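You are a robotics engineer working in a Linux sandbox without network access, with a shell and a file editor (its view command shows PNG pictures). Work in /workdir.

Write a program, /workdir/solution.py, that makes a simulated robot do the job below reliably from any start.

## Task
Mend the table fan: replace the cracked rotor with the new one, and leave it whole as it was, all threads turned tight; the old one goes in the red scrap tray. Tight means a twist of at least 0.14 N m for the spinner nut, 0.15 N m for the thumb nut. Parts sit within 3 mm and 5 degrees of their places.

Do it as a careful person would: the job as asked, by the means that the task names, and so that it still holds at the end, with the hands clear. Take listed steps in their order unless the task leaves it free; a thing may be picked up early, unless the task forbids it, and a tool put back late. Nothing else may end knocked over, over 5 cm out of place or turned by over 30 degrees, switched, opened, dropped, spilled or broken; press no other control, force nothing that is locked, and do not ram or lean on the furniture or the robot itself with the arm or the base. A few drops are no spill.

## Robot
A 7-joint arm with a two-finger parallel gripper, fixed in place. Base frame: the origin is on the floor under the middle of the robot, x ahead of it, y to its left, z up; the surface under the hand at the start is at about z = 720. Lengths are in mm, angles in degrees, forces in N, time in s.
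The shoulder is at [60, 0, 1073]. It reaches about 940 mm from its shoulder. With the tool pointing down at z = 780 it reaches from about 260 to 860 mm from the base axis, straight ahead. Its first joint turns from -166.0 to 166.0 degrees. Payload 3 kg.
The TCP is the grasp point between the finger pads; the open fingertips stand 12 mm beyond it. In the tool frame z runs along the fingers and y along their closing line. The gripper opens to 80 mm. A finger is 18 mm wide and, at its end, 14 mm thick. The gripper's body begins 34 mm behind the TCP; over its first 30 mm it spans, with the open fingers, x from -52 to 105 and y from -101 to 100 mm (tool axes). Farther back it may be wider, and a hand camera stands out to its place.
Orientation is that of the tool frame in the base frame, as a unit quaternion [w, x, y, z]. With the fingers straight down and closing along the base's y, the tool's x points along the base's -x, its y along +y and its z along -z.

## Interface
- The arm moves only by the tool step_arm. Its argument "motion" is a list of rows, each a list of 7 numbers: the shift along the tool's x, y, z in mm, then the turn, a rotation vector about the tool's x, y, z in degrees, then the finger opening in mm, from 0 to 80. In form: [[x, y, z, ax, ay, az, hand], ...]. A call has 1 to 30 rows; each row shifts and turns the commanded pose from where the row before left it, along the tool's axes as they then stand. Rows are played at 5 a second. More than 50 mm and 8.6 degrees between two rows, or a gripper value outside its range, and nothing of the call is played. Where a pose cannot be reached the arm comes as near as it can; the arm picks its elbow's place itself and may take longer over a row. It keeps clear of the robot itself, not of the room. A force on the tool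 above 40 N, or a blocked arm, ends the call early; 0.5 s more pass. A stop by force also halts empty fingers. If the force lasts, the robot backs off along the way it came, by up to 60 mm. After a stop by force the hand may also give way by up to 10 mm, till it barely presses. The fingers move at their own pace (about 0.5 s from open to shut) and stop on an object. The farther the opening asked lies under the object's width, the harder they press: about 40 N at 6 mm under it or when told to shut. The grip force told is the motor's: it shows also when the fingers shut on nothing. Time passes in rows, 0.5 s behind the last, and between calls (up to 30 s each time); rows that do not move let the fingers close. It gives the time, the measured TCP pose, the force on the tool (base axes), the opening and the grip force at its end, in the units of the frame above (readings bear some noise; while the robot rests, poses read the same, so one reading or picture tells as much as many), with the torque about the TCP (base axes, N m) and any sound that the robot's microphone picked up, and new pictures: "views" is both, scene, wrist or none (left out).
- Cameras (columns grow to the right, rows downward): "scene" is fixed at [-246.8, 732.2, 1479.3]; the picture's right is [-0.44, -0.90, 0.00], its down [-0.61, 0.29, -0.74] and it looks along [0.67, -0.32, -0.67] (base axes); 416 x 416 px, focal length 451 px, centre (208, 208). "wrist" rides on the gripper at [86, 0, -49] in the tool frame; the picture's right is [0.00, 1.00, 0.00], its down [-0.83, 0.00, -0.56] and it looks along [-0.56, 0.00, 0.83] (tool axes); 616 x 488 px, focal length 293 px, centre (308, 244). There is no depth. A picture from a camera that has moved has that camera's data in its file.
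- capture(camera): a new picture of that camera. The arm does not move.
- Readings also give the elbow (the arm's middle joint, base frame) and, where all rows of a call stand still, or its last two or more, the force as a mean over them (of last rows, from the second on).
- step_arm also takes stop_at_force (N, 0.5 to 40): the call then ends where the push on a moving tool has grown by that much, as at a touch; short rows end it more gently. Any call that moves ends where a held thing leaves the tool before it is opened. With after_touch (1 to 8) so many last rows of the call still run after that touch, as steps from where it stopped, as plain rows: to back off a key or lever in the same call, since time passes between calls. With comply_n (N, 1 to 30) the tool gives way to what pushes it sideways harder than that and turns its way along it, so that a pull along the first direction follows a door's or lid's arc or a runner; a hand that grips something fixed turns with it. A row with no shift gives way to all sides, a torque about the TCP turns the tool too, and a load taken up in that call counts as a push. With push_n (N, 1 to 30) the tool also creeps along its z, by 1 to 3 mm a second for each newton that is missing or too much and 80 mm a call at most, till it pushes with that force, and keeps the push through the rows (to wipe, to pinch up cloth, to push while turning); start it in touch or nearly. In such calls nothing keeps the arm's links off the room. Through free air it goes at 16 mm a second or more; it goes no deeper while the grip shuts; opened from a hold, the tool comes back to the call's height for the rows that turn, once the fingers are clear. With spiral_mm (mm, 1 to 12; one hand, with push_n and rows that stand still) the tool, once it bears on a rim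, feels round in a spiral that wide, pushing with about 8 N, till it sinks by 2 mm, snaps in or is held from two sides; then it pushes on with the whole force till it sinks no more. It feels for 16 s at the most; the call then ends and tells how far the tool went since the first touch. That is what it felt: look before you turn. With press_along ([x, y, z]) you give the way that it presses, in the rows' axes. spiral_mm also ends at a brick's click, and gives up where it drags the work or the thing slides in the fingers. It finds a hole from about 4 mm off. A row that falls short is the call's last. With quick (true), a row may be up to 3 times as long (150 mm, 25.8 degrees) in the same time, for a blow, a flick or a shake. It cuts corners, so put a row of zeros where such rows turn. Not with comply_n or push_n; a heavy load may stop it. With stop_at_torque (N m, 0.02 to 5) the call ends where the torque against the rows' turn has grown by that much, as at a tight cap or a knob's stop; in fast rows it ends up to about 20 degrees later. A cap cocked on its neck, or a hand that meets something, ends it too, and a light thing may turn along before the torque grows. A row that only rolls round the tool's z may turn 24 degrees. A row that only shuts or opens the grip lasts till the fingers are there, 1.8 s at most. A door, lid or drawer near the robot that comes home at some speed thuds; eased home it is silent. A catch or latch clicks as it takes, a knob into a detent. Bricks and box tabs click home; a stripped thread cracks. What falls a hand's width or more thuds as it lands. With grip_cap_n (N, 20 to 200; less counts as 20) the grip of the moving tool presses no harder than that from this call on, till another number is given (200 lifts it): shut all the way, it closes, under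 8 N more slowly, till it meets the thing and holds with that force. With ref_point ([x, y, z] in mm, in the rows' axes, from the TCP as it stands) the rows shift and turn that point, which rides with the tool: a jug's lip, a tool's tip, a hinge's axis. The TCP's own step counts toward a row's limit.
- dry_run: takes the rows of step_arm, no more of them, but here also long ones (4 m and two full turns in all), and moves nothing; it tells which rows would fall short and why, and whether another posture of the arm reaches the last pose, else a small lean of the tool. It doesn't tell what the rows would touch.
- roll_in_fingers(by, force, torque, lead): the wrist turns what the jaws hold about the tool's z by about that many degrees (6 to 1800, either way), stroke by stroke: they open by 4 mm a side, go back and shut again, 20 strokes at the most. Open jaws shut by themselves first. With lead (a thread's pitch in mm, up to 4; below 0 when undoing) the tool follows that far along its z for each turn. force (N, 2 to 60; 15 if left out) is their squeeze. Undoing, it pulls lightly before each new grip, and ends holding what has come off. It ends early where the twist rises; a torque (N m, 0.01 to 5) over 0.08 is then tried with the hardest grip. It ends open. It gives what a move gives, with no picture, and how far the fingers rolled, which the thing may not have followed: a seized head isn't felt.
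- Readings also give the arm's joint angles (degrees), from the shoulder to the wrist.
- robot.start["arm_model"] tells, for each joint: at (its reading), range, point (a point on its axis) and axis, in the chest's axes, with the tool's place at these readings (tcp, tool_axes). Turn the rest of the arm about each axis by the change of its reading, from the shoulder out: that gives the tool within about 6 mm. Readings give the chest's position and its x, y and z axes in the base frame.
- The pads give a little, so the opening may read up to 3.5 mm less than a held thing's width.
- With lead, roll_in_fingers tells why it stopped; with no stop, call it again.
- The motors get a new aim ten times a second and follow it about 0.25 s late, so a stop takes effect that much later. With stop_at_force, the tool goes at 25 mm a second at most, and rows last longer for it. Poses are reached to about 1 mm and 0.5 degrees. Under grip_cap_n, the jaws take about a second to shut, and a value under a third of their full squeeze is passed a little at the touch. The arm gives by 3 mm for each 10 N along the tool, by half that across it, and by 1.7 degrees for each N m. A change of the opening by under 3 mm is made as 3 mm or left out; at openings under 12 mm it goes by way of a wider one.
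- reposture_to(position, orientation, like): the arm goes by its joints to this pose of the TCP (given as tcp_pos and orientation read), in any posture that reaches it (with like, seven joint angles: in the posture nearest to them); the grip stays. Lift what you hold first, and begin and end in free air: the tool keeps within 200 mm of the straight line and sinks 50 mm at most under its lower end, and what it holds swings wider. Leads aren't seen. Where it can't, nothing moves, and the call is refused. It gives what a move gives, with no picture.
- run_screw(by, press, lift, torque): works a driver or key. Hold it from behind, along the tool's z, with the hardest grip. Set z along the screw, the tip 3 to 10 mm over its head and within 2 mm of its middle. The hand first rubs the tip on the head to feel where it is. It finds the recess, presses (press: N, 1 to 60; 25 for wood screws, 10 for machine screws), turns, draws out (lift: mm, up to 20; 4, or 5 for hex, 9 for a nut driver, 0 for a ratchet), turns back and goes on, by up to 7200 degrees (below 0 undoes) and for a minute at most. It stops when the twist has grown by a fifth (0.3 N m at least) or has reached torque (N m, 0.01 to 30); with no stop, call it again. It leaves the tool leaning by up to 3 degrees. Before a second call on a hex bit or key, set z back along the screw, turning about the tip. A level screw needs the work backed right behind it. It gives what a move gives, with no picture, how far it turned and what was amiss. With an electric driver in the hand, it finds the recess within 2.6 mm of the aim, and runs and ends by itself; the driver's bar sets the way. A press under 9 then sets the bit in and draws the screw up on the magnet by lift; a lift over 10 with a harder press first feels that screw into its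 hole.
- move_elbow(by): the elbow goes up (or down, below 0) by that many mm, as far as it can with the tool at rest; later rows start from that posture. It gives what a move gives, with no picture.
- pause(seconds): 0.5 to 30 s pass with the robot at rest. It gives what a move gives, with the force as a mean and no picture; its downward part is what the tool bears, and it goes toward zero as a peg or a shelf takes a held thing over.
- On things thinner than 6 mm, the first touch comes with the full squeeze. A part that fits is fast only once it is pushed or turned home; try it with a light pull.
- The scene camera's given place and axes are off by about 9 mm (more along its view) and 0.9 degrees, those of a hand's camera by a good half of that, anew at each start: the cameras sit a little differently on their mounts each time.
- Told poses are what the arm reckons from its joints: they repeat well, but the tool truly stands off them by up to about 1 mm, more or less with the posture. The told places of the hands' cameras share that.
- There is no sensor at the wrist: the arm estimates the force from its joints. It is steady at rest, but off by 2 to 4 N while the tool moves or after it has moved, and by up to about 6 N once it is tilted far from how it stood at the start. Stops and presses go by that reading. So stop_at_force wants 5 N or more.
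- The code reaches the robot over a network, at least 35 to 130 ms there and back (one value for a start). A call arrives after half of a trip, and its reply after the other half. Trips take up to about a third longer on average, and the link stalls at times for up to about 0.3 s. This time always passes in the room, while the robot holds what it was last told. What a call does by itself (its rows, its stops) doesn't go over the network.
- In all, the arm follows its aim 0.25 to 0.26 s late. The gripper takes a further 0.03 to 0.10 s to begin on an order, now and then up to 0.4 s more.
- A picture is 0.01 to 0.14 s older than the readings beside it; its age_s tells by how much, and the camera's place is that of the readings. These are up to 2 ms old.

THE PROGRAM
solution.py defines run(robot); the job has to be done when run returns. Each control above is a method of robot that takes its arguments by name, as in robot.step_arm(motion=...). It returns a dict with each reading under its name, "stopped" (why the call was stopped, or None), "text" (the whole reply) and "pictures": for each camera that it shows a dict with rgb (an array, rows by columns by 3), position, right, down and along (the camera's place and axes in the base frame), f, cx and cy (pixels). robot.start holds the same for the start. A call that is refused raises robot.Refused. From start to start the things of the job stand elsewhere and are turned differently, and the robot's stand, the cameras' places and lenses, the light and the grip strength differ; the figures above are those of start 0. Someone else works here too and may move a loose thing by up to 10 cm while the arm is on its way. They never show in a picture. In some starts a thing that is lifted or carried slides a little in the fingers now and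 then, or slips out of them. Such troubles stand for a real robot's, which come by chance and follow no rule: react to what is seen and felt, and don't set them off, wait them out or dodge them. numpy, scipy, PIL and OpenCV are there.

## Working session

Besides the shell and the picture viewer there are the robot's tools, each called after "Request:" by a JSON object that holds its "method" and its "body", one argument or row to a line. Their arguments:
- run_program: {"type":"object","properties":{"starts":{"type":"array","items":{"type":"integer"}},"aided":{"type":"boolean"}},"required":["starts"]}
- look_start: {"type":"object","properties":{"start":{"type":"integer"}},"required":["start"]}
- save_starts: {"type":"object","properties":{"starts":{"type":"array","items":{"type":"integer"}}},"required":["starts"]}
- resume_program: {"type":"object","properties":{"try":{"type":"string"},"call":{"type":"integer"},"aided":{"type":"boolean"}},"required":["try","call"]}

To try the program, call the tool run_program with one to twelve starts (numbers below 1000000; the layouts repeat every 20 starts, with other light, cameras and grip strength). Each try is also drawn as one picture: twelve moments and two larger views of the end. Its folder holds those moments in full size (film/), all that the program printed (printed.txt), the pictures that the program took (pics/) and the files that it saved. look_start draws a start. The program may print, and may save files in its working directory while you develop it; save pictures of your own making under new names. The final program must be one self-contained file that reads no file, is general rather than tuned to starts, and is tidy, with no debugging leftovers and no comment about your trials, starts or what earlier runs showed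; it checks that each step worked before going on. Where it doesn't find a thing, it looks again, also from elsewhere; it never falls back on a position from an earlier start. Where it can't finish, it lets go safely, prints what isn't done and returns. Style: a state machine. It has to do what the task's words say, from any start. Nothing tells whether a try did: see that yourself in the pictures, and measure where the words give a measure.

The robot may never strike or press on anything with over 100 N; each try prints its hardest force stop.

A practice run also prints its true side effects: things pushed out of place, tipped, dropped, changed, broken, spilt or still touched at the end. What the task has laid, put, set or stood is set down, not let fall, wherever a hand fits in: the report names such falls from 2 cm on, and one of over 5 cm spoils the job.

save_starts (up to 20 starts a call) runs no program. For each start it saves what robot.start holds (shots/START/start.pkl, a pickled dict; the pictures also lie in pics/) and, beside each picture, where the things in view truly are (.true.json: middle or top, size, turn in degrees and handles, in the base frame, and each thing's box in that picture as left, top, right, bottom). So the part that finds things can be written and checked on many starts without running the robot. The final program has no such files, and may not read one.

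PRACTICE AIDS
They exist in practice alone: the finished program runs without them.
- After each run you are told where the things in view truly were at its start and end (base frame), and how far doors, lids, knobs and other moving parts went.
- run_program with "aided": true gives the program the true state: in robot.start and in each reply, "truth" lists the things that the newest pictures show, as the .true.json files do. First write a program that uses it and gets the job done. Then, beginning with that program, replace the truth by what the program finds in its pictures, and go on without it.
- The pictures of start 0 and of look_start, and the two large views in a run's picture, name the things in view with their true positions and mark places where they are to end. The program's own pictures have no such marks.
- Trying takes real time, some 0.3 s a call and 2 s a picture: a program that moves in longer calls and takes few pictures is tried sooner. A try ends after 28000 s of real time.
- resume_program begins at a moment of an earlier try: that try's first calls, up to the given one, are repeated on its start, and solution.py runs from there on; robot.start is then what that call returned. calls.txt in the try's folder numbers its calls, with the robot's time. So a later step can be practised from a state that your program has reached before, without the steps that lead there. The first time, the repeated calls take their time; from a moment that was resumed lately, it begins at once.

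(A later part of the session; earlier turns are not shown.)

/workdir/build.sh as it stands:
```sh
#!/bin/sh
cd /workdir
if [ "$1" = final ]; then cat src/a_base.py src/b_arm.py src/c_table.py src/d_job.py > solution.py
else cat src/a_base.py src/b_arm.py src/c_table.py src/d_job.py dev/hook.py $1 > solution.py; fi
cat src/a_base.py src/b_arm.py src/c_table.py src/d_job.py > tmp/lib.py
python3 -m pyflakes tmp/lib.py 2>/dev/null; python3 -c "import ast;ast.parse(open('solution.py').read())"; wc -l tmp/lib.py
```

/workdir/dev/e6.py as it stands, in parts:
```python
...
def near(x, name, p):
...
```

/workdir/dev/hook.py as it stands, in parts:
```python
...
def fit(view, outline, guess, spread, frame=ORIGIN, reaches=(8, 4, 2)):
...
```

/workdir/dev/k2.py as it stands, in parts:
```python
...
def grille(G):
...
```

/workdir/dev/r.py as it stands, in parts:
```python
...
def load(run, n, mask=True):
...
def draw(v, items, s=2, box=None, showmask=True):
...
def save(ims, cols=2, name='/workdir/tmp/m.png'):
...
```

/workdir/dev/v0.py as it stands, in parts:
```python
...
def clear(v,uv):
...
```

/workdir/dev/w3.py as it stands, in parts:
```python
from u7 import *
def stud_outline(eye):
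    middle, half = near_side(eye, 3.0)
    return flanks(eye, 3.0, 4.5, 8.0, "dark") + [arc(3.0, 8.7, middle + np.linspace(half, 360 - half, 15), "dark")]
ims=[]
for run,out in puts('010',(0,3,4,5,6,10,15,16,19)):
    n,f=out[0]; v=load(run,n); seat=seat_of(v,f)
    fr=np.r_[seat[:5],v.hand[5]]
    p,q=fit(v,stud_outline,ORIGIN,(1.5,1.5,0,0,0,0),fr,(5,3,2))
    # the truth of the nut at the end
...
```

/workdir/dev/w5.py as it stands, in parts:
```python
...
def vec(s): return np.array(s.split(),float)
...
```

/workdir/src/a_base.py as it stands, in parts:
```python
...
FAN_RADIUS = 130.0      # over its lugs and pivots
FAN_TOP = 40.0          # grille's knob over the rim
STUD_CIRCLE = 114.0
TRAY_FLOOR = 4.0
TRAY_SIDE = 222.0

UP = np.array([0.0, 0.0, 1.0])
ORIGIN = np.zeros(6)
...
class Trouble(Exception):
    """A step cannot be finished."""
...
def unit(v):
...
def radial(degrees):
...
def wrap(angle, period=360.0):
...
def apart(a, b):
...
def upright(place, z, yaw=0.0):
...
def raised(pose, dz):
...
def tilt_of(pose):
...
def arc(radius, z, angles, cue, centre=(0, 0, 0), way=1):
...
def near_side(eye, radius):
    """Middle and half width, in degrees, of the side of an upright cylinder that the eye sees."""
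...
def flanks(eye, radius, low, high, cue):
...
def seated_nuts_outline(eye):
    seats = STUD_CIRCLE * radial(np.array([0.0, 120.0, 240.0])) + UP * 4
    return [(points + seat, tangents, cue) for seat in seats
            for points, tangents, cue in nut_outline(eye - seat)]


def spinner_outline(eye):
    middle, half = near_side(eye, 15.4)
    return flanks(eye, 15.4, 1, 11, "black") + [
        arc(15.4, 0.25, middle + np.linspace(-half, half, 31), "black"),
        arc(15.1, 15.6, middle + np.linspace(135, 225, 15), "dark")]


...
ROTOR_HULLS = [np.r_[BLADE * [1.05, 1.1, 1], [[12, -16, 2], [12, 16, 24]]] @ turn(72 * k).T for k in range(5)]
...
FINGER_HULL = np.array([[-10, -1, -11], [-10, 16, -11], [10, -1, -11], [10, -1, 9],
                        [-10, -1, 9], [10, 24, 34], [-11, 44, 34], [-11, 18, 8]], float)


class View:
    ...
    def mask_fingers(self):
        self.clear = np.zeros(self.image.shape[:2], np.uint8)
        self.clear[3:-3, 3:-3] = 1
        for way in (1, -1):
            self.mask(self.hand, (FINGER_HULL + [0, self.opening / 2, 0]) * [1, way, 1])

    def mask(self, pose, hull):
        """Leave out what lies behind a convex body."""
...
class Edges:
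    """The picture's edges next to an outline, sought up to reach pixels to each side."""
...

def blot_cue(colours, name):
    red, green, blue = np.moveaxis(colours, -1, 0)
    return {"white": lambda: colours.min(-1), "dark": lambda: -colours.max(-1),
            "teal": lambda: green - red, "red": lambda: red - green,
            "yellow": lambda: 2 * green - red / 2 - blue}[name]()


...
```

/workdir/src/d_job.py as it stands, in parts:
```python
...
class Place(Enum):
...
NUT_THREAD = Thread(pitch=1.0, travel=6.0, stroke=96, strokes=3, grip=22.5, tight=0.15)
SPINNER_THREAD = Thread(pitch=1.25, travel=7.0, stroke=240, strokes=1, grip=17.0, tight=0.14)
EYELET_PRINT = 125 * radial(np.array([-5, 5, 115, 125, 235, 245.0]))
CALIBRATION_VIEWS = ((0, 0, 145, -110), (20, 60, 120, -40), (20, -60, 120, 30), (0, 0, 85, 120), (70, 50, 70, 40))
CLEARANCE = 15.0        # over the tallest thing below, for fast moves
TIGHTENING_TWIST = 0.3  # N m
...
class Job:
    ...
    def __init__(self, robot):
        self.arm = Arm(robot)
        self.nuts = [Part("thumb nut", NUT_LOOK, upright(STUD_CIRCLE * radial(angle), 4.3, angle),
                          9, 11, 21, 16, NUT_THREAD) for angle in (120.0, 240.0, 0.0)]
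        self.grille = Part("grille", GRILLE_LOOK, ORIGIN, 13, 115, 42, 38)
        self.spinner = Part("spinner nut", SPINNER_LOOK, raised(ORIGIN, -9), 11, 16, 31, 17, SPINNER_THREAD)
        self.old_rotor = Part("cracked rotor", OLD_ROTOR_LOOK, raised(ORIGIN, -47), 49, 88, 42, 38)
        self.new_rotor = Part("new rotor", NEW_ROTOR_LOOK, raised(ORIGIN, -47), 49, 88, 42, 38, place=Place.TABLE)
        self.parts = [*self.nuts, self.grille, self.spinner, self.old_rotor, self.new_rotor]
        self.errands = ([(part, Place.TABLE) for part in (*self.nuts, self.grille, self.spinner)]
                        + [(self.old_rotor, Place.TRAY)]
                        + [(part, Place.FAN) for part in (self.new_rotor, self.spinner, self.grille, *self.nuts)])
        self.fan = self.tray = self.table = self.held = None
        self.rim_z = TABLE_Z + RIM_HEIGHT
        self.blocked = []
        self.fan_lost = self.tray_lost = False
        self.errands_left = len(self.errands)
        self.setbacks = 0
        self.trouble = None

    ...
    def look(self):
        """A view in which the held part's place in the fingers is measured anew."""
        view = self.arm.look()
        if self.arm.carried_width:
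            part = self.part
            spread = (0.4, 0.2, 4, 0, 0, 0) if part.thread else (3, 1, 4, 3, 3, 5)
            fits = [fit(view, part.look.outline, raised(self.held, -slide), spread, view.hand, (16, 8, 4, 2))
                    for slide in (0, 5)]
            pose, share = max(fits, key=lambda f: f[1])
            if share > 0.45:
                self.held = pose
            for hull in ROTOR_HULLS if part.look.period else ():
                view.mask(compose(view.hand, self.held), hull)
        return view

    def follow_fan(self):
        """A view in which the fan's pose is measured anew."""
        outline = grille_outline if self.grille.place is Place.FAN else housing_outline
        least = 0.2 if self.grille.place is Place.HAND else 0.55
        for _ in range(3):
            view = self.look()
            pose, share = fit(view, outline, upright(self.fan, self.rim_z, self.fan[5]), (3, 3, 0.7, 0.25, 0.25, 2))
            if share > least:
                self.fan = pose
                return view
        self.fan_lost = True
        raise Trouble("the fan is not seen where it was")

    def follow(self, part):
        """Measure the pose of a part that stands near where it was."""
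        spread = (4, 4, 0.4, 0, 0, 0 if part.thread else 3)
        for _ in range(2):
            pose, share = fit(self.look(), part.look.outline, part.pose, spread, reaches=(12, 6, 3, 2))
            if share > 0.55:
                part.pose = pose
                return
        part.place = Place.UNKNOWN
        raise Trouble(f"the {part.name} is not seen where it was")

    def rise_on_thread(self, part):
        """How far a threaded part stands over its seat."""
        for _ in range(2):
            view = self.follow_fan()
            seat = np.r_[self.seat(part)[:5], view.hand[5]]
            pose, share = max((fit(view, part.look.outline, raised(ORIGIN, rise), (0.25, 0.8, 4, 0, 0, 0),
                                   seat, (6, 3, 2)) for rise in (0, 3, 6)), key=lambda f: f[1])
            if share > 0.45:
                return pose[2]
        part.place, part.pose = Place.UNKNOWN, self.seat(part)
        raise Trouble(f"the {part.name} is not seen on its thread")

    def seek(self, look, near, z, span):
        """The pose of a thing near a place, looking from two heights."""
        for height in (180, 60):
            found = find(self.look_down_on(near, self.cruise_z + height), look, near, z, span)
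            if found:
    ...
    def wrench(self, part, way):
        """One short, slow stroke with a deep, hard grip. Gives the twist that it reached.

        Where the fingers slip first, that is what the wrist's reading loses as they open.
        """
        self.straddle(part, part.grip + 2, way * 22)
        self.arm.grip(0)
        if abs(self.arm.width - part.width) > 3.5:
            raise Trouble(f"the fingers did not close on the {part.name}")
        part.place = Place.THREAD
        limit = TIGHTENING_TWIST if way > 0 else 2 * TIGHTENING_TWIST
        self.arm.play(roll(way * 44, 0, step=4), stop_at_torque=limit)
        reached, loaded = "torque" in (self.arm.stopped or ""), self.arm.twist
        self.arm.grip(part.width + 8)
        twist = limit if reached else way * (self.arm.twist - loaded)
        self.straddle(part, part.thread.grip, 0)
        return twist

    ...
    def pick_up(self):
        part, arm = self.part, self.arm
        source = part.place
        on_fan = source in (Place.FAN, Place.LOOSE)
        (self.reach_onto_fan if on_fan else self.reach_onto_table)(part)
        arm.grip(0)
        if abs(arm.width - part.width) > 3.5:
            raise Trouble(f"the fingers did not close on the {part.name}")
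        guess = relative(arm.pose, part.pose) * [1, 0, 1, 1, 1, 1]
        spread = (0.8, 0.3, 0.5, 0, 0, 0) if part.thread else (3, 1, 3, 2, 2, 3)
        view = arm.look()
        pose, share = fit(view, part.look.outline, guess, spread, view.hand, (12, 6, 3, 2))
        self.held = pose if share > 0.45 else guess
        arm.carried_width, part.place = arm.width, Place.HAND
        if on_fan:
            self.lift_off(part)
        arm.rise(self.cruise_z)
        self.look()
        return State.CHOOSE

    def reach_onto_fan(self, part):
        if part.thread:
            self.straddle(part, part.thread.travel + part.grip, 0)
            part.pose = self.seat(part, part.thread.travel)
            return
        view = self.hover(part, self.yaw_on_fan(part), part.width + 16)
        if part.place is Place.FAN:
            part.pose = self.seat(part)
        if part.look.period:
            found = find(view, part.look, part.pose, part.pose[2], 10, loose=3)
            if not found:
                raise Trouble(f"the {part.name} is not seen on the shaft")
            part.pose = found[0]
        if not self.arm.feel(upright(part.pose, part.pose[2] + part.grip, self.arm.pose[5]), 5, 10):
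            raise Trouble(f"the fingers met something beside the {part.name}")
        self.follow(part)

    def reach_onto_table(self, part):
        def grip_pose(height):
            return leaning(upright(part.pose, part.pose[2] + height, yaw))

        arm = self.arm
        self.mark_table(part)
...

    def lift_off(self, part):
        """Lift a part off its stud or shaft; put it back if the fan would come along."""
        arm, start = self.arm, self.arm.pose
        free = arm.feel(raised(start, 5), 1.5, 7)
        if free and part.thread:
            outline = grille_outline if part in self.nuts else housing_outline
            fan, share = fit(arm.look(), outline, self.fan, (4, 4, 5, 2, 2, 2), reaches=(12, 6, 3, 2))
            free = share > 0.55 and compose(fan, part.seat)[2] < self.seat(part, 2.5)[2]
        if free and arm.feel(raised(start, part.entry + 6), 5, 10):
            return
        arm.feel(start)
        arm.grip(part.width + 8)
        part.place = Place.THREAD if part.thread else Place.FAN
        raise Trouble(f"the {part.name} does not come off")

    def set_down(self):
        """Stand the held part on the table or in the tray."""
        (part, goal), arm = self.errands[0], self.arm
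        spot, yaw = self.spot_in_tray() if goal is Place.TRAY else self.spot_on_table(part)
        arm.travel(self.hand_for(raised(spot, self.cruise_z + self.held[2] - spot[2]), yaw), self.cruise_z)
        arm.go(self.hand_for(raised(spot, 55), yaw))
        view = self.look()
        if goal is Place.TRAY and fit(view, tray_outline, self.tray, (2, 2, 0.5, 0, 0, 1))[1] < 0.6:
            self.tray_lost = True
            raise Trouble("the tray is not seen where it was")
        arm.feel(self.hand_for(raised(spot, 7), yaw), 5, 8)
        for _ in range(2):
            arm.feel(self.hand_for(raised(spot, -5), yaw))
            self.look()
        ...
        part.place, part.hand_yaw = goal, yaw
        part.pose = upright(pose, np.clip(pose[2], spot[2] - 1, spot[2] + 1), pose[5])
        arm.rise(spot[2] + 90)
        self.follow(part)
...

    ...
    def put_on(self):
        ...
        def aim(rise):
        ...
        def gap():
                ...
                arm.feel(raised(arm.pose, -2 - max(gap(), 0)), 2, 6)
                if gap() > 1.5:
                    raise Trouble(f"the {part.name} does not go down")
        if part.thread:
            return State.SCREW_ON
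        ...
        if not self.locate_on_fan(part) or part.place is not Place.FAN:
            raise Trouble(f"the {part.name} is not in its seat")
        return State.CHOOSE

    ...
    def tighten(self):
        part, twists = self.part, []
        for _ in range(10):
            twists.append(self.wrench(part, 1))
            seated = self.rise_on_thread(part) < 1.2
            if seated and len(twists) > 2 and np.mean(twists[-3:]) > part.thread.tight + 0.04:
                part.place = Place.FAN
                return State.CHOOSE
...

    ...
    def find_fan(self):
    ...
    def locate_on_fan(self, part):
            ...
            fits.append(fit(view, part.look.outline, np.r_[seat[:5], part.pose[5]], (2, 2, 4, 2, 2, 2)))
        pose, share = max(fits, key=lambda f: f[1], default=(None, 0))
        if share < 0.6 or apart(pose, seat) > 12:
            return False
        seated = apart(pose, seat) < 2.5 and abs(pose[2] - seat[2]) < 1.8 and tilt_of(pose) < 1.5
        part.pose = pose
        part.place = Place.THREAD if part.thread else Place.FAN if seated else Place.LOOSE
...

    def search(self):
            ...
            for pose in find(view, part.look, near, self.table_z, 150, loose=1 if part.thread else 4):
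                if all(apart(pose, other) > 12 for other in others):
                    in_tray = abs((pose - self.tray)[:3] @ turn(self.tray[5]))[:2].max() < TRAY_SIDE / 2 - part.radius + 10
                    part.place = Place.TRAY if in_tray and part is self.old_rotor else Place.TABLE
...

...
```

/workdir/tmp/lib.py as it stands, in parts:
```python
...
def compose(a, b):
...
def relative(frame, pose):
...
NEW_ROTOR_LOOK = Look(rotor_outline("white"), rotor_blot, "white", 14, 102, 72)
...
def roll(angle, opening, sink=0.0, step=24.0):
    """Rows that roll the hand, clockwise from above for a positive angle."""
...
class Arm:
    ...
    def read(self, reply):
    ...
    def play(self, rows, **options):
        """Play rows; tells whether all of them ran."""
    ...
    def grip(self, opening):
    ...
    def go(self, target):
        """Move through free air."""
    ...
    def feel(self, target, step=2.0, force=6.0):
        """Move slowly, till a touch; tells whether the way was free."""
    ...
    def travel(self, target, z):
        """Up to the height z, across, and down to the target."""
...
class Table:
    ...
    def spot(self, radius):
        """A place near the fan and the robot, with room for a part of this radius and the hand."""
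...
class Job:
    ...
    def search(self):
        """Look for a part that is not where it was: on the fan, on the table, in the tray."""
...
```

View /workdir/tmp/m.png

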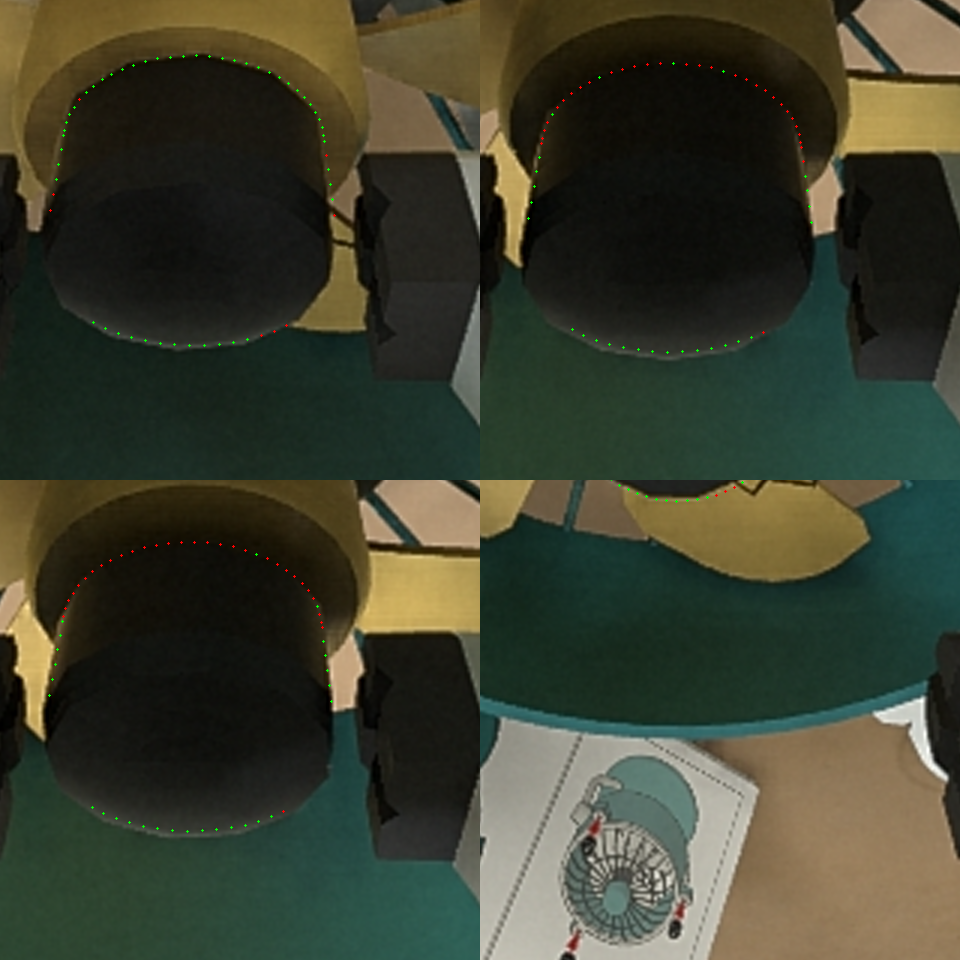

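```bash
cd /workdir/dev; cat > w8.py <<'E'
from w5 import *
import os
for run in sorted(os.listdir('/workdir/runs')):
    if run[:3] not in sys.argv[1:] or not os.path.exists(f'/workdir/runs/{run}/log.txt'): continue
    prev=None; st=''
    for l in open(f'/workdir/runs/{run}/log.txt'):
        if re.match(r'[A-Z_]+ #',l): st=l.strip()
        m=re.search(r'#(\d+) .*?\[(.*?)\] F .*w(\S+) ff(\S+) T\((\S+) (\S+) b(\S+) y(\S+) t(\d+)',l)
        if not m: continue
        if float(m[4])<15 or not st.startswith(('PICK','SET_','PUT_')): prev=None; continue
        o=np.r_[relative(vec(m[2]),np.array([float(m[5]),float(m[6]),float(m[7]),0,0,0]))[:3],float(m[9])]
        if prev is not None and (np.linalg.norm((o-prev)[:3])>2.6 or abs(o[3]-prev[3])>4): print(run,m[1],st[:45],prev.round(0),o.round(0))
        prev=o
E
python3 w8.py 007 008 009 010 | head -60; grep -l -i "left the\|leaves\|slipp" ../runs/*/log.txt; grep -h -o "STOP stopped in row [0-9]*: .\{30\}" ../runs/0{08,09,10}*/log.txt | sed 's/row [0-9]*//' | sort | uniq -c
```

```text
009_start13 210 SET_DOWN #209 rt2113 grille HAND > TABLE [ -1.00  -1.00 -38.00   0.00] [ -0.00  -1.00 -44.00   0.00]
009_start2 241 SET_DOWN #237 rt2526 grille HAND > TABLE [  1.00   0.00 -39.00   0.00] [  0.00   0.00 -44.00   0.00]
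010_start10 479 PUT_ON #472 rt4231 thumb nut HAND > FAN [  1.00   0.00 -16.00   0.00] [ -1.00  -1.00 -19.00  22.00]
010_start10 483 PUT_ON #472 rt4231 thumb nut HAND > FAN [ -0.00  -1.00 -19.00  22.00] [ -1.00  -0.00 -17.00  14.00]
010_start11 282 PICK_UP #273 rt2488 new rotor TABLE > FAN [  0.00  -0.00 -39.00   0.00] [  0.00  -0.00 -66.00  17.00]
010_start11 297 PUT_ON #283 rt2526 new rotor HAND > FAN [  0.00   1.00 -66.00  17.00] [  0.00  -0.00 -42.00   1.00]
010_start11 402 PUT_ON #383 rt3275 grille HAND > FAN [ -1.00   0.00 -39.00   0.00] [  1.00   0.00 -46.00   3.00]
010_start11 404 PUT_ON #383 rt3275 grille HAND > FAN [  0.00   0.00 -46.00   3.00] [  1.00   0.00 -41.00   1.00]
010_start16 247 SET_DOWN #246 rt2358 cracked rotor HAND > TRA [ -0.00   0.00 -40.00   0.00] [-12.00   0.00 -60.00  11.00]
010_start16 251 SET_DOWN #246 rt2358 cracked rotor HAND > TRA [-11.00   1.00 -58.00  10.00] [ -7.00   1.00 -40.00   1.00]
010_start6 470 PUT_ON #463 rt4192 thumb nut HAND > FAN [  1.00   1.00 -17.00   1.00] [ -1.00   1.00 -18.00   6.00]
010_start8 379 PUT_ON #361 rt3412 grille HAND > FAN [  1.00   1.00 -39.00   0.00] [ -0.00  -2.00 -48.00   4.00]
      6 STOP stopped in : it sank and bears again, or is
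    179 STOP stopped in : the force on the tool changed 
      7 STOP stopped in : the force on the tool passed i
    468 STOP stopped in : the torque grew by the amount 
```

```bash
cd /workdir/dev; awk '/^PICK_UP #273/{c=1} c && /^CHOOSE/{n++} n<2 && c' ../runs/010_start11/log.txt | cut -c1-175 | head -75
```

```text
PICK_UP #273 rt2488 new rotor TABLE > FAN
  #274 604s 11r [163.2 461.4 925.3   0.2  -0.1   2.1] F [ 0.2  0.3 -1.5] Tz0.08 w59.7 ff0.0 T(164 463 b720 y171 t0) 
  #275 605s LOOK97 [163.0 461.7 924.8   0.1  -0.1   2.3] F [ 0.8  0.3 -1.0] Tz0.07 w59.7 ff0.0 T(164 463 b720 y171 t0) 
      fit follow  [162.4 462.2 721.6   0.0   0.0  37.9] 1.00
  #276 606s 3r [161.9 462.1 791.5  -0.1  -0.0   2.7] F [-0.2  1.2 -0.8] Tz0.03 w59.7 ff0.0 T(164 463 b720 y171 t0) 
  #277 607s LOOK98 [162.1 461.8 791.5  -0.1  -0.1   2.6] F [-0.2  1.1 -0.7] Tz0.03 w59.7 ff0.0 T(164 463 b720 y171 t0) 
      fit follow  [162.6 462.6 720.7   0.0   0.0  37.9] 0.98
  #278 609s 7rf [163.3 463.3 759.0  -0.1  -0.0   2.7] F [ 0.8 -1.3  0.1] Tz0.04 w59.7 ff0.0 T(164 463 b720 y171 t0) 
  #279 609s LOOK99 [163.5 463.0 759.0  -0.1  -0.0   2.6] F [ 1.0 -1.2 -0.1] Tz0.04 w59.7 ff0.0 T(164 463 b720 y171 t0) 
      fit follow  [162.8 462.5 720.2   0.0   0.0  37.8] 0.92
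  #280 611s 1r [163.5 463.1 759.0  -0.1  -0.1   2.6] F [ 0.8 -1.1  0.0] Tz0.04 w42.9 ff38.1 T(164 463 b720 y171 t0) 
  #281 612s LOOK100 [163.5 463.1 759.0  -0.1  -0.1   2.6] F [ 0.8 -1.1 -0.1] Tz0.06 w42.9 ff37.8 T(164 463 b720 y171 t0) 
      fit pick_up  [ -0.8  -0.0 -38.9   0.2   0.2  35.2] 0.94
  #282 613s 5r [163.8 461.4 952.9  -0.2  -0.1   2.6] F [ 2.7  1.0 -1.7] Tz0.03 w42.9 ff36.9 T(164 461 b887 y174 t17) 
  #283 614s LOOK101 [163.7 461.8 952.9  -0.1  -0.1   2.6] F [ 2.4  0.5 -1.9] Tz0.02 w42.9 ff36.7 T(164 462 b887 y174 t17) 
      fit look  [ -0.1   0.5 -40.1  -1.1   2.7  33.0] 0.27
      fit look  [  0.3  -0.2 -40.7  -0.5   0.0  35.3] 0.18
CHOOSE #283 rt2526 new rotor HAND > FAN
PUT_ON #283 rt2526 new rotor HAND > FAN
  #284 617s 12r [342.2 371.8 951.7   0.3   0.0  97.1] F [ 1.0 -0.2 -2.7] Tz-0.02 w42.9 ff37.2 T(342 372 b886 y-92 t17) 
  #285 618s LOOK102 [342.0 372.1 952.8   0.3   0.0  97.5] F [ 1.6 -0.3 -2.9] Tz0.0 w42.9 ff36.4 T(342 372 b887 y-92 t17) 
      fit look  [ -0.4   0.4 -38.1   0.6   0.9  33.2] 0.15
      fit look  [ -0.8   0.1 -41.9  -0.6   2.1  36.5] 0.13
      fit follow_fan housing [342.6 371.2 855.2  -0.0  -0.0  46.5] 0.98
  #286 621s 11rf [342.6 371.6 901.4   0.3   0.0  97.5] F [ 1.5  0.0 -0.4] Tz-0.07 w42.9 ff37.3 T(343 372 b836 y-92 t17) 
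  #287 622s LOOK103 [342.6 371.6 901.6   0.3   0.0  97.5] F [ 1.5  0.1 -0.5] Tz-0.07 w42.9 ff37.1 T(343 372 b836 y-92 t17) 
      fit look  [  0.6   0.1 -39.1  -0.8   1.2  32.2] 0.21
      fit look  [ -0.9   0.1 -41.0  -1.3   1.6  35.2] 0.14
      fit follow_fan housing [342.7 371.4 855.2  -0.1  -0.0  46.5] 0.95
  #288 623s 1rf [342.8 371.9 902.6   0.2  -0.5  98.1] F [ 1.3 -0.5 -0.9] Tz-0.03 w42.9 ff36.9 T(343 372 b836 y-91 t17) 
  #289 624s LOOK104 [342.9 371.8 902.4   0.2  -0.5  98.1] F [ 1.4 -0.3 -1.0] Tz-0.02 w42.9 ff37.0 T(343 372 b836 y-91 t17) 
      fit look  [ -0.4   0.4 -38.5  -0.0   2.0  32.8] 0.17
      fit look  [ -0.1   0.1 -41.7  -1.3   1.3  35.0] 0.13
      fit follow_fan housing [342.7 371.3 855.1  -0.1  -0.1  46.5] 0.95
  #290 625s 1rf [342.6 371.6 901.8   0.2  -0.5  97.5] F [ 1.8 -0.2 -0.9] Tz-0.05 w42.9 ff36.9 T(343 372 b835 y-92 t17) 
  #291 626s LOOK105 [342.7 371.6 901.8   0.2  -0.5  97.5] F [ 1.9 -0.3 -1.1] Tz-0.04 w42.9 ff36.6 T(343 372 b835 y-92 t17) 
      fit look  [  0.0   0.2 -38.6  -0.4   1.4  32.5] 0.22
      fit look  [ -0.6  -0.2 -41.6  -1.9   2.5  33.9] 0.15
      fit follow_fan housing [342.9 371.3 855.2  -0.1  -0.0  46.5] 0.95
  #292 627s 29rf [342.0 372.1 897.6   0.2  -0.5  97.5] F [ 2.5  0.9 -0.3] Tz-0.03 w42.9 ff36.5 T(342 372 b831 y-92 t17) STOP stopped in row 5: the force on the tool changed by
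  #293 628s LOOK106 [342.0 372.2 897.6   0.2  -0.5  97.5] F [ 2.5  0.4 -1.2] Tz-0.03 w42.9 ff36.8 T(342 372 b831 y-92 t17) 
      fit look  [  0.1   0.5 -38.9  -0.8   1.5  32.3] 0.20
      fit look  [ -0.6   0.2 -41.6  -1.3   2.3  35.3] 0.17
  #295 630s 36rf [342.1 372.6 897.4   0.2  -0.5  97.5] F [ 2.2  0.8 -1.3] Tz-0.02 w42.9 ff36.9 T(342 373 b831 y-92 t17) STOP stopped in row 3: the force on the tool changed by
  #296 630s LOOK107 [342.0 371.7 897.7   0.2  -0.5  97.5] F [ 1.9  1.0 -0.3] Tz-0.01 w42.9 ff37.6 T(342 372 b832 y-92 t17) 
      fit look  [ -0.8   0.4 -37.6   0.5   1.9  33.1] 0.25
      fit look  [  0.1  -0.2 -41.8  -1.9   1.5  33.7] 0.14
  #297 642s 2rn/m [343.3 371.7 847.5  -0.3  -0.7  97.5] F [ 0.9  0.5 -0.7] Tz0.06 w42.6 ff35.5 T(344 372 b806 y-88 t1) STOP stopped in row 2: it sank and bears again, or is he
  #298 642s LOOK108 [343.3 371.7 847.5  -0.3  -0.7  97.5] F [ 1.2  0.5 -0.8] Tz0.05 w42.6 ff35.4 T(344 372 b806 y-88 t1) 
      fit look  [ -0.2   1.3 -39.3   1.8   0.3  41.0] 0.85
      fit look  [ -0.2   1.3 -39.3   1.8   0.3  41.0] 0.86
  #299 644s 1rf [343.3 371.8 847.5  -0.3  -0.7  97.5] F [ 0.9  0.9 -0.1] Tz0.05 w42.6 ff35.9 T(344 372 b806 y-88 t1) STOP stopped in row 1: the force on the tool changed by as
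  #300 644s LOOK109 [343.3 371.8 847.5  -0.3  -0.7  97.5] F [ 1.0  1.0 -0.3] Tz0.05 w42.6 ff36.3 T(344 372 b806 y-88 t1) 
      fit look  [ -0.3   1.2 -39.4   1.8   0.3  41.0] 0.85
      fit look  [ -0.3   1.2 -39.4   1.8   0.3  41.0] 0.85
  #301 645s 1r [343.3 371.8 847.5  -0.3  -0.7  97.5] F [ 1.0  1.1 -0.4] Tz0.04 w58.5 ff0.0 T(343 372 b808 y-88 t0) 
  #302 646s 2r [343.1 372.1 923.9  -0.3  -0.7  97.5] F [ 2.2 -0.5 -1.7] Tz-0.06 w58.5 ff0.0 T(343 372 b808 y-88 t0) 
  #303 647s LOOK110 [343.2 372.1 923.9  -0.3  -0.7  97.5] F [ 2.1 -0.7 -1.5] Tz-0.07 w58.5 ff0.0 T(343 372 b808 y-88 t0) 
      fit locate_on_fan  [342.7 371.2 808.4   0.0  -0.0 138.6] 0.89
```

```bash
cd /workdir/dev; cat > w9.py <<'E'
from w5 import *
import time
ims=[]
ol=NEW_ROTOR_LOOK.outline
ims.append(draw(load('010_start11',97),[],s=1)); ims.append(draw(load('010_start11',100),[],s=1))
for n in (101,103):
    v=load('010_start11',n); held=v.d['held']; t=time.time()
    R=[fit(v,ol,compose(np.array([0,0,0,0,tip,0.]),held),(3,1,4,3,3,5),v.hand,(16,8,4,2)) for tip in (-24,-16,-8,8,16,24)]
    for r in R: print(n,r[0].round(1),round(r[1],2))
    print(time.time()-t)
    ims.append(draw(v,[(ol,compose(v.hand,max(R,key=lambda r:r[1])[0]))],s=1))
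save(ims,2)
E
python3 w9.py
```

```text
101 [ 15.20  -0.10 -33.90  -0.90 -22.20  38.20] 0.16
101 [  9.20   0.30 -39.10  -0.30 -14.70  31.70] 0.23
101 [  4.10   0.50 -39.40  -0.60  -7.50  32.80] 0.2
101 [ -6.50   0.00 -37.80  -0.70  10.40  35.20] 0.43
101 [ -9.80  -0.70 -37.70  -1.10  17.00  38.00] 0.66
101 [-16.00   0.10 -35.00  -0.50  21.50  35.20] 0.32
0.5327298641204834
103 [ 13.80   0.10 -37.60   0.60 -24.10  34.00] 0.11
103 [ 10.60  -0.10 -39.20  -0.10 -15.20  31.50] 0.21
103 [  4.70   0.30 -38.60   0.10  -9.50  33.30] 0.18
103 [ -6.60   0.20 -38.00  -0.90  11.70  35.50] 0.48
103 [ -9.50  -0.00 -37.70  -1.00  17.30  38.00] 0.66
103 [-14.90   0.20 -35.40  -0.50  22.40  33.80] 0.38
0.5264968872070312
```

View /workdir/tmp/m.png

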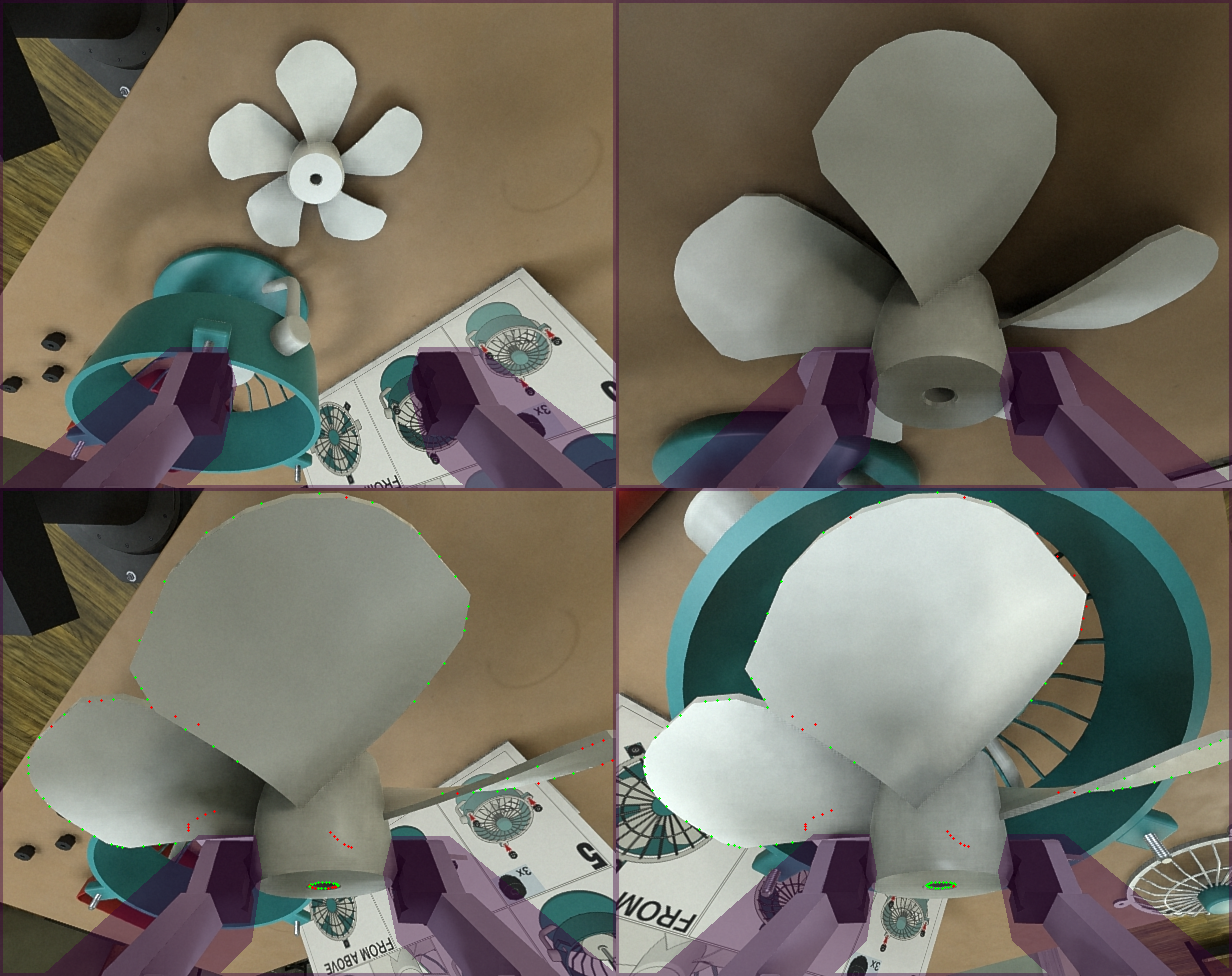

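```bash
cd /workdir; cp -r src src_010; python3 - <<'E'
import re
def sub(path, pairs):
    s=open(path).read()
    for a,b in pairs:
        assert s.count(a)==1,(s.count(a),a)
        s=s.replace(a,b)
    open(path,'w').write(s)

sub('src/a_base.py',[
('''STUD_CIRCLE = 114.0
''','''STUD_CIRCLE = 114.0
NUT_SEAT = 4.5          # over the rim
'''),
('''np.array([0.0, 120.0, 240.0])) + UP * 4
''','''np.array([0.0, 120.0, 240.0])) + UP * NUT_SEAT
'''),
('''def spinner_outline(eye):
''','''def stud_outline(eye):
    """The end of a stud, from its nut's seat."""
    middle, half = near_side(eye, 3.0)
    return flanks(eye, 3.0, 3.5, 6.0, "dark") + [arc(3.0, 6.5, middle + np.linspace(half, 360 - half, 15), "dark")]


def spinner_outline(eye):
'''),
('''                        [-10, -1, 9], [10, 24, 34], [-11, 44, 34], [-11, 18, 8]], float)
''','''                        [-10, -1, 9], [10, 24, 34], [-11, 44, 34], [-11, 18, 8]], float)
PALM_HULL = np.array([[x, y, 34] for x in (-22, 52) for y in (-100, 100)], float)
'''),
('''        self.clear[3:-3, 3:-3] = 1
''','''        self.clear[3:-3, 3:-3] = 1
        self.mask(self.hand, PALM_HULL)
'''),
('''def blot_cue(colours, name):
''','''def triangulate(views, outline, guess):
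    """The pose of a thing that stood still while it was seen from several heights."""
    def costs(place):
        pose = np.r_[place, guess[3:]]
        return np.concatenate([edges.costs(pose) for edges in sights] + [(place - guess[:3]) / [3, 3, 1]])

    sights = [Edges(view, outline, guess, 3) for view in views]
    return np.r_[least_squares(costs, guess[:3]).x, guess[3:]]


def blot_cue(colours, name):
'''),
])

sub('src/d_job.py',[
('travel=7.0, stroke=240','travel=7.4, stroke=240'),
('radial(angle), 4.3, angle)','radial(angle), NUT_SEAT, angle)'),
# held part
('''        if self.arm.carried_width:
            part = self.part
            spread = (0.4, 0.2, 4, 0, 0, 0) if part.thread else (3, 1, 4, 3, 3, 5)
            fits = [fit(view, part.look.outline, raised(self.held, -slide), spread, view.hand, (16, 8, 4, 2))
                    for slide in (0, 5)]
            pose, share = max(fits, key=lambda f: f[1])
            if share > 0.45:
                self.held = pose
            for hull in ROTOR_HULLS if part.look.period else ():
                view.mask(compose(view.hand, self.held), hull)
        return view
''','''        if not self.arm.carried_width:
            return view
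        part = self.part
        spread = (0.4, 0.2, 4, 0, 0, 0) if part.thread else (3, 1, 4, 3, 3, 5)
        for slips in (SLIDES,) if part.thread else (SLIDES, SWINGS):
            pose, share = best(fit(view, part.look.outline, compose(slip, self.held), spread, view.hand, (16, 8, 4, 2))
                               for slip in slips)
            if share > 0.5:
                self.held = pose
                break
        for hull in ROTOR_HULLS if part.look.period else ():
            view.mask(compose(view.hand, self.held), hull)
        return view
'''),
('''CLEARANCE = 15.0 ''','''SLIDES = [raised(ORIGIN, -slide) for slide in (0, 5)]      # how a part may shift in the fingers
SWINGS = [np.array([0, 0, 0, 0, swing, 0.0]) for swing in range(-24, 25, 6)]
CLEARANCE = 15.0 '''),
('''        """A view in which the fan's pose is measured anew."""
        outline = grille_outline if self.grille.place is Place.FAN else housing_outline
        least = 0.2 if self.grille.place is Place.HAND else 0.55
        for _ in range(3):
            view = self.look()
            pose, share = fit(view, outline, upright(self.fan, self.rim_z, self.fan[5]), (3, 3, 0.7, 0.25, 0.25, 2))
            if share > least:
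''','''        """A view in which the fan's pose is measured anew: its yaw only from above, with no grille in the way."""
        if self.grille.place in (Place.LOOSE, Place.UNKNOWN):
            return self.look()
        veiled = self.grille.place is Place.HAND
        plain = self.arm.pose[2] > self.rim_z + FAN_TOP + CLEARANCE and not veiled
        outline = housing_outline if self.grille.place is not Place.FAN else grille_outline if plain else grille_rim
        for _ in range(3):
            view = self.look()
            pose, share = fit(view, outline, upright(self.fan, self.rim_z, self.fan[5]),
                              (3, 3, 0.7, 0.25, 0.25, 2 if plain else 0))
            if share > (0.33 if veiled else 0.5):
'''),
('''        """Measure the pose of a part that stands near where it was."""
        spread = (4, 4, 0.4, 0, 0, 0 if part.thread else 3)
        for _ in range(2):
            pose, share = fit(self.look(), part.look.outline, part.pose, spread, reaches=(12, 6, 3, 2))
            if share > 0.55:
                part.pose = pose
                return
''','''        """A view in which a part is measured that stands near where it was."""
        spread = (4, 4, 0.4, 0, 0, 0 if part.thread else 3)
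        for _ in range(2):
            view = self.look()
            pose, share = fit(view, part.look.outline, part.pose, spread, reaches=(12, 6, 3, 2))
            if share > 0.55:
                part.pose = pose
                return view
'''),
('''        """How far a threaded part stands over its seat."""
        for _ in range(2):
            view = self.follow_fan()
            seat = np.r_[self.seat(part)[:5], view.hand[5]]
            pose, share = max((fit(view, part.look.outline, raised(ORIGIN, rise), (0.25, 0.8, 4, 0, 0, 0),
                                   seat, (6, 3, 2)) for rise in (0, 3, 6)), key=lambda f: f[1])
            if share > 0.45:
                return pose[2]
        part.place, part.pose = Place.UNKNOWN, self.seat(part)
        raise Trouble(f"the {part.name} is not seen on its thread")

    def seek(self, look, near, z, span):
        """The pose of a thing near a place, looking from two heights."""
        for height in (180, 60):
''','''        """How far a threaded part stands over its seat. A nut's shift along the rim is a turn of the fan."""
        for _ in range(2):
            view, seat = self.follow_fan(), self.seat(part)
            if part is self.spinner:
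                seat[5] = view.hand[5]
            pose, share = best(fit(view, part.look.outline, raised(ORIGIN, rise), (0.25, 2, 4, 0, 0, 0), seat, (8, 4, 2))
                               for rise in (0, 3, 6))
            if share > 0.45:
                if part in self.nuts:
                    self.fan[5] += np.degrees(pose[1] / STUD_CIRCLE)
                return pose[2]
            self.arm.rise(self.cruise_z)
        part.place, part.pose = Place.UNKNOWN, self.seat(part)
        raise Trouble(f"the {part.name} is not seen on its thread")

    def find_stud(self, nut, view):
        """Move a nut's seat to its stud, on which the grille has some play."""
        seat = np.r_[self.seat(nut)[:5], view.hand[5]]
        pose, share = fit(view, stud_outline, ORIGIN, (1.5, 1.5, 0, 0, 0, 0), seat, (5, 3, 2))
        if share < 0.55:
            raise Trouble("a stud is not seen in the grille's eyelet")
        nut.seat[:2] = relative(self.fan, compose(seat, 0.6 * pose))[:2]

    def seek(self, look, near, z, span):
        """The pose of a thing near a place, looking from two heights."""
        for height in (60, 180):
'''),
('''        """One short, slow stroke with a deep, hard grip. Gives the twist that it reached.

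        Where the fingers slip first, that is what the wrist's reading loses as they open.
        """
''','''        """One short, slow stroke with a deep, hard grip.

        Gives the twist at its end, which is what the wrist's reading loses as the
        fingers open. A stop lets the twist go, so a short roll takes it up again.
        """
'''),
('''        self.arm.play(roll(way * 44, 0, step=4), stop_at_torque=limit)
        reached, loaded = "torque" in (self.arm.stopped or ""), self.arm.twist
        self.arm.grip(part.width + 8)
        twist = limit if reached else way * (self.arm.twist - loaded)
''','''        if not self.arm.play(roll(way * 40, 0, step=4), stop_at_torque=limit):
            self.arm.play(roll(way * 9, 0, step=3))
        loaded = self.arm.twist
        self.arm.grip(part.width + 8)
        twist = way * (loaded - self.arm.twist)
'''),
('''        on_fan = source in (Place.FAN, Place.LOOSE)
''','''        on_fan = source in (Place.FAN, Place.LOOSE)
        if part is self.grille and not on_fan:
            self.find_fan()     # the held grille will hide the studs
'''),
('''        if on_fan:
            self.lift_off(part)
        arm.rise''','''        if on_fan:
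            self.lift_off(part)
        else:
            self.lift_from_table(part)
        arm.rise'''),
('''        self.follow(part)
        arm.go(grip_pose(70))
        self.follow(part)
        if not arm.feel(grip_pose(part.grip), 5, 10):
            raise Trouble(f"the fingers met something beside the {part.name}")
        self.follow(part)
        if apart''','''        views = [self.follow(part)]
        arm.go(grip_pose(70))
        views.append(self.follow(part))
        if not arm.feel(grip_pose(part.grip), 5, 10):
            raise Trouble(f"the fingers met something beside the {part.name}")
        views.append(self.follow(part))
        part.pose = triangulate(views, part.look.outline, part.pose)
        if apart'''),
('''    def lift_off(self, part):
''','''    def lift_from_table(self, part):
        """Draw a part out from under the fan's lugs, if it lies that near."""
        lacking = FAN_RADIUS + part.radius + 5 - apart(part.pose, self.fan)
        if lacking > 0:
            away = lacking * unit((part.pose - self.fan)[:2])
            self.arm.feel(self.arm.pose + np.r_[away, 35, 0, 0, 0], 5, 10)

    def lift_off(self, part):
'''),
('''        part.pose = upright(pose, np.clip(pose[2], spot[2] - 1, spot[2] + 1), pose[5])
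''','''        part.pose = upright(pose, spot[2], pose[5])
'''),
('''        part, arm = self.part, self.arm
        rest = part.thread.travel if part.thread else 0
        high = self.cruise_z + self.held[2] - self.seat(part)[2]
        arm.travel(aim(high), self.cruise_z)
        self.follow_fan()
        arm.travel(aim(high), self.cruise_z)
        above = part.entry + (12 if part is self.grille else 6)
        if not arm.feel(aim(above), 5, 8):
            raise Trouble(f"the {part.name} met something over the fan")
        for _ in range(5):
            self.follow_fan()
            off = aim(above) - arm.pose
            if np.hypot(*off[:2]) < 0.35 and (part is not self.grille or abs(off[5]) < 0.2):
                break
            arm.feel(aim(above))
''','''        def start_over(reason):
            self.errands.insert(0, (part, Place.TABLE))
            raise Trouble(f"the {part.name} {reason}")

        part, arm = self.part, self.arm
        rest = part.thread.travel if part.thread else 0
        high = self.cruise_z + self.held[2] - self.seat(part)[2]
        arm.travel(aim(high), self.cruise_z)
        view = self.follow_fan()
        if tilt_of(self.held) > 5:
            start_over("sits askew in the fingers")
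        if part in self.nuts:
            self.find_stud(part, view)
        arm.travel(aim(high), self.cruise_z)
        above = part.entry + (12 if part is self.grille else 6)
        if not arm.feel(aim(above), 5, 8):
            raise Trouble(f"the {part.name} met something over the fan")
        for _ in range(6):
            (self.look if part in self.nuts else self.follow_fan)()
            off = aim(above) - arm.pose
            if np.hypot(*off[:2]) < 0.35 and (part is not self.grille or abs(off[5]) < 0.2):
                break
            arm.feel(aim(above))
'''),
('''                if gap() > 1.5:
                    raise Trouble(f"the {part.name} does not go down")
''','''                if gap() > 1.5:
                    start_over("does not go down")
'''),
('''            raise Trouble(f"the {part.name} is not in its seat")
''','''            start_over("is not in its seat")
'''),
('''        for _ in range(10):
            twists.append(self.wrench(part, 1))
            seated = self.rise_on_thread(part) < 1.2
            if seated and len(twists) > 2 and np.mean(twists[-3:]) > part.thread.tight + 0.04:
''','''        for _ in range(14):
            twists.append(self.wrench(part, 1))
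            seated = self.rise_on_thread(part) < 1.5
            if seated and sum(twist > part.thread.tight + 0.05 for twist in twists[-3:]) > 1:
'''),
('''        view = self.arm.look()
        seat = self.seat(part)
        if part.thread:
            spread, tries = (1, 1, 3, 0, 0, 0), [raised(seat, rise) for rise in (0, 3, 6)]
''','''        view, seat = self.follow_fan(), self.seat(part)
        if part.thread:
            spread, tries = (1, 1, 3, 0, 0, 0), [raised(seat, rise) for rise in (0, 3, 6)]
'''),
('''        pose, share = max(fits, key=lambda f: f[1], default=(None, 0))
''','''        pose, share = best(fits)
'''),
('''        seated = apart(pose, seat) < 2.5 and abs(pose[2] - seat[2]) < 1.8 and tilt_of(pose) < 1.5
''','''        seated = (apart(pose, seat) < 2.5 and abs(pose[2] - seat[2]) < 1.8 and tilt_of(pose) < 1.5
                  and (part is not self.grille or abs(wrap(pose[5] - seat[5], 120)) < 3))
'''),
('''                if all(apart(pose, other) > 12 for other in others):
''','''                if apart(pose, self.fan) > FAN_RADIUS and all(apart(pose, other) > 12 for other in others):
'''),
])
sub('src/a_base.py',[
('''def triangulate(views''','''def best(fits):
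    return max(fits, key=lambda pose_and_support: pose_and_support[1])


def triangulate(views'''),
])
E
./build.sh
```

```text
1425 tmp/lib.py
```

```bash
cd /workdir; grep -B3 -A2 "force on the tool passed" runs/010_start*/log.txt | cut -c6-190
```

```text
010_start10/log.txt-  #521 1065s 7r [600.5 575.1 924.5   1.2  -1.1 105.5] F [-1.4 -0.3  0.1] Tz-0.07 w39.2 ff0.1 T(301 640 b720 y-163 t0) 
010_start10/log.txt-  #522 1066s LOOK192 [600.3 574.8 923.9   1.2  -1.1 105.3] F [-1.1 -0.1 -0.2] Tz0.01 w39.2 ff0.0 T(301 640 b720 y-163 t0) 
010_start10/log.txt-      fit follow nut [601.6 574.9 720.0   0.0   0.0 360.0] 0.81
010_start10/log.txt:  #523 1068s 3r [602.2 575.1 797.7   0.8  -0.9 105.7] F [ 0.5 -0.6  1.3] Tz0.17 w39.2 ff0.0 T(301 640 b720 y-163 t0) STOP stopped in row 3: the force on the tool pas
010_start10/log.txt-  #524 1068s 1r [602.0 575.1 797.6   0.7  -1.0 105.7] F [ 0.7 -1.1  0.9] Tz0.16 w39.2 ff0.0 T(301 640 b720 y-163 t0) 
010_start10/log.txt-!! pick_up: Trouble the arm did not get there (None)

010_start6/log.txt-      fit look nut [  0.9   0.0 -15.4   0.0   0.0 179.7] 0.61
010_start6/log.txt-      fit look nut [  0.9  -0.0 -15.5   0.0   0.0 179.7] 0.67
010_start6/log.txt-  #116 294s 10rf [249.2 410.0 743.2  -0.1   0.2  -9.9] F [1.5 0.6 0.6] Tz0.17 w21.9 ff29.7 T(251 410 b727 y135 t0) 
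010_start6/log.txt:  #117 296s 7rf [249.0 410.3 736.2  -0.1   0.2  -9.9] F [-0.4  0.9  1.1] Tz0.21 w21.9 ff30.5 T(251 410 b720 y135 t0) STOP stopped in row 6: the force on the tool pass
010_start6/log.txt-  #118 296s LOOK43 [249.1 410.3 736.3  -0.1   0.2  -9.9] F [-0.4  0.9  1.3] Tz0.21 w21.9 ff29.8 T(251 410 b720 y135 t0) 
010_start6/log.txt-      fit look nut [  0.8  -0.1 -15.7   0.0   0.0 179.7] 0.91

010_start8/log.txt-      fit look nut [  0.6   0.0 -15.5   0.0  -0.1  -0.3] 0.80
010_start8/log.txt-      fit look nut [  0.6   0.0 -15.5   0.0  -0.1  -0.3] 0.80
010_start8/log.txt-  #65 170s 10rf [209.7 524.8 743.5  -0.1  -0.0  19.0] F [-0.3 -0.5  0.8] Tz0.11 w20.9 ff44.0 T(210 525 b727 y133 t0) 
010_start8/log.txt:  #66 172s 7rf [209.8 524.7 736.3  -0.1  -0.0  19.0] F [-0.8 -0.7 -0.6] Tz-0.02 w20.9 ff43.8 T(210 525 b720 y133 t0) STOP stopped in row 6: the force on the tool pass
010_start8/log.txt-  #67 172s LOOK25 [209.8 524.7 736.3  -0.1  -0.0  19.0] F [-0.8 -0.7 -0.7] Tz-0.03 w20.9 ff44.1 T(210 525 b720 y133 t0) 
010_start8/log.txt-      fit look nut [  0.5  -0.1 -15.8   0.0  -0.1  -0.3] 0.73
```

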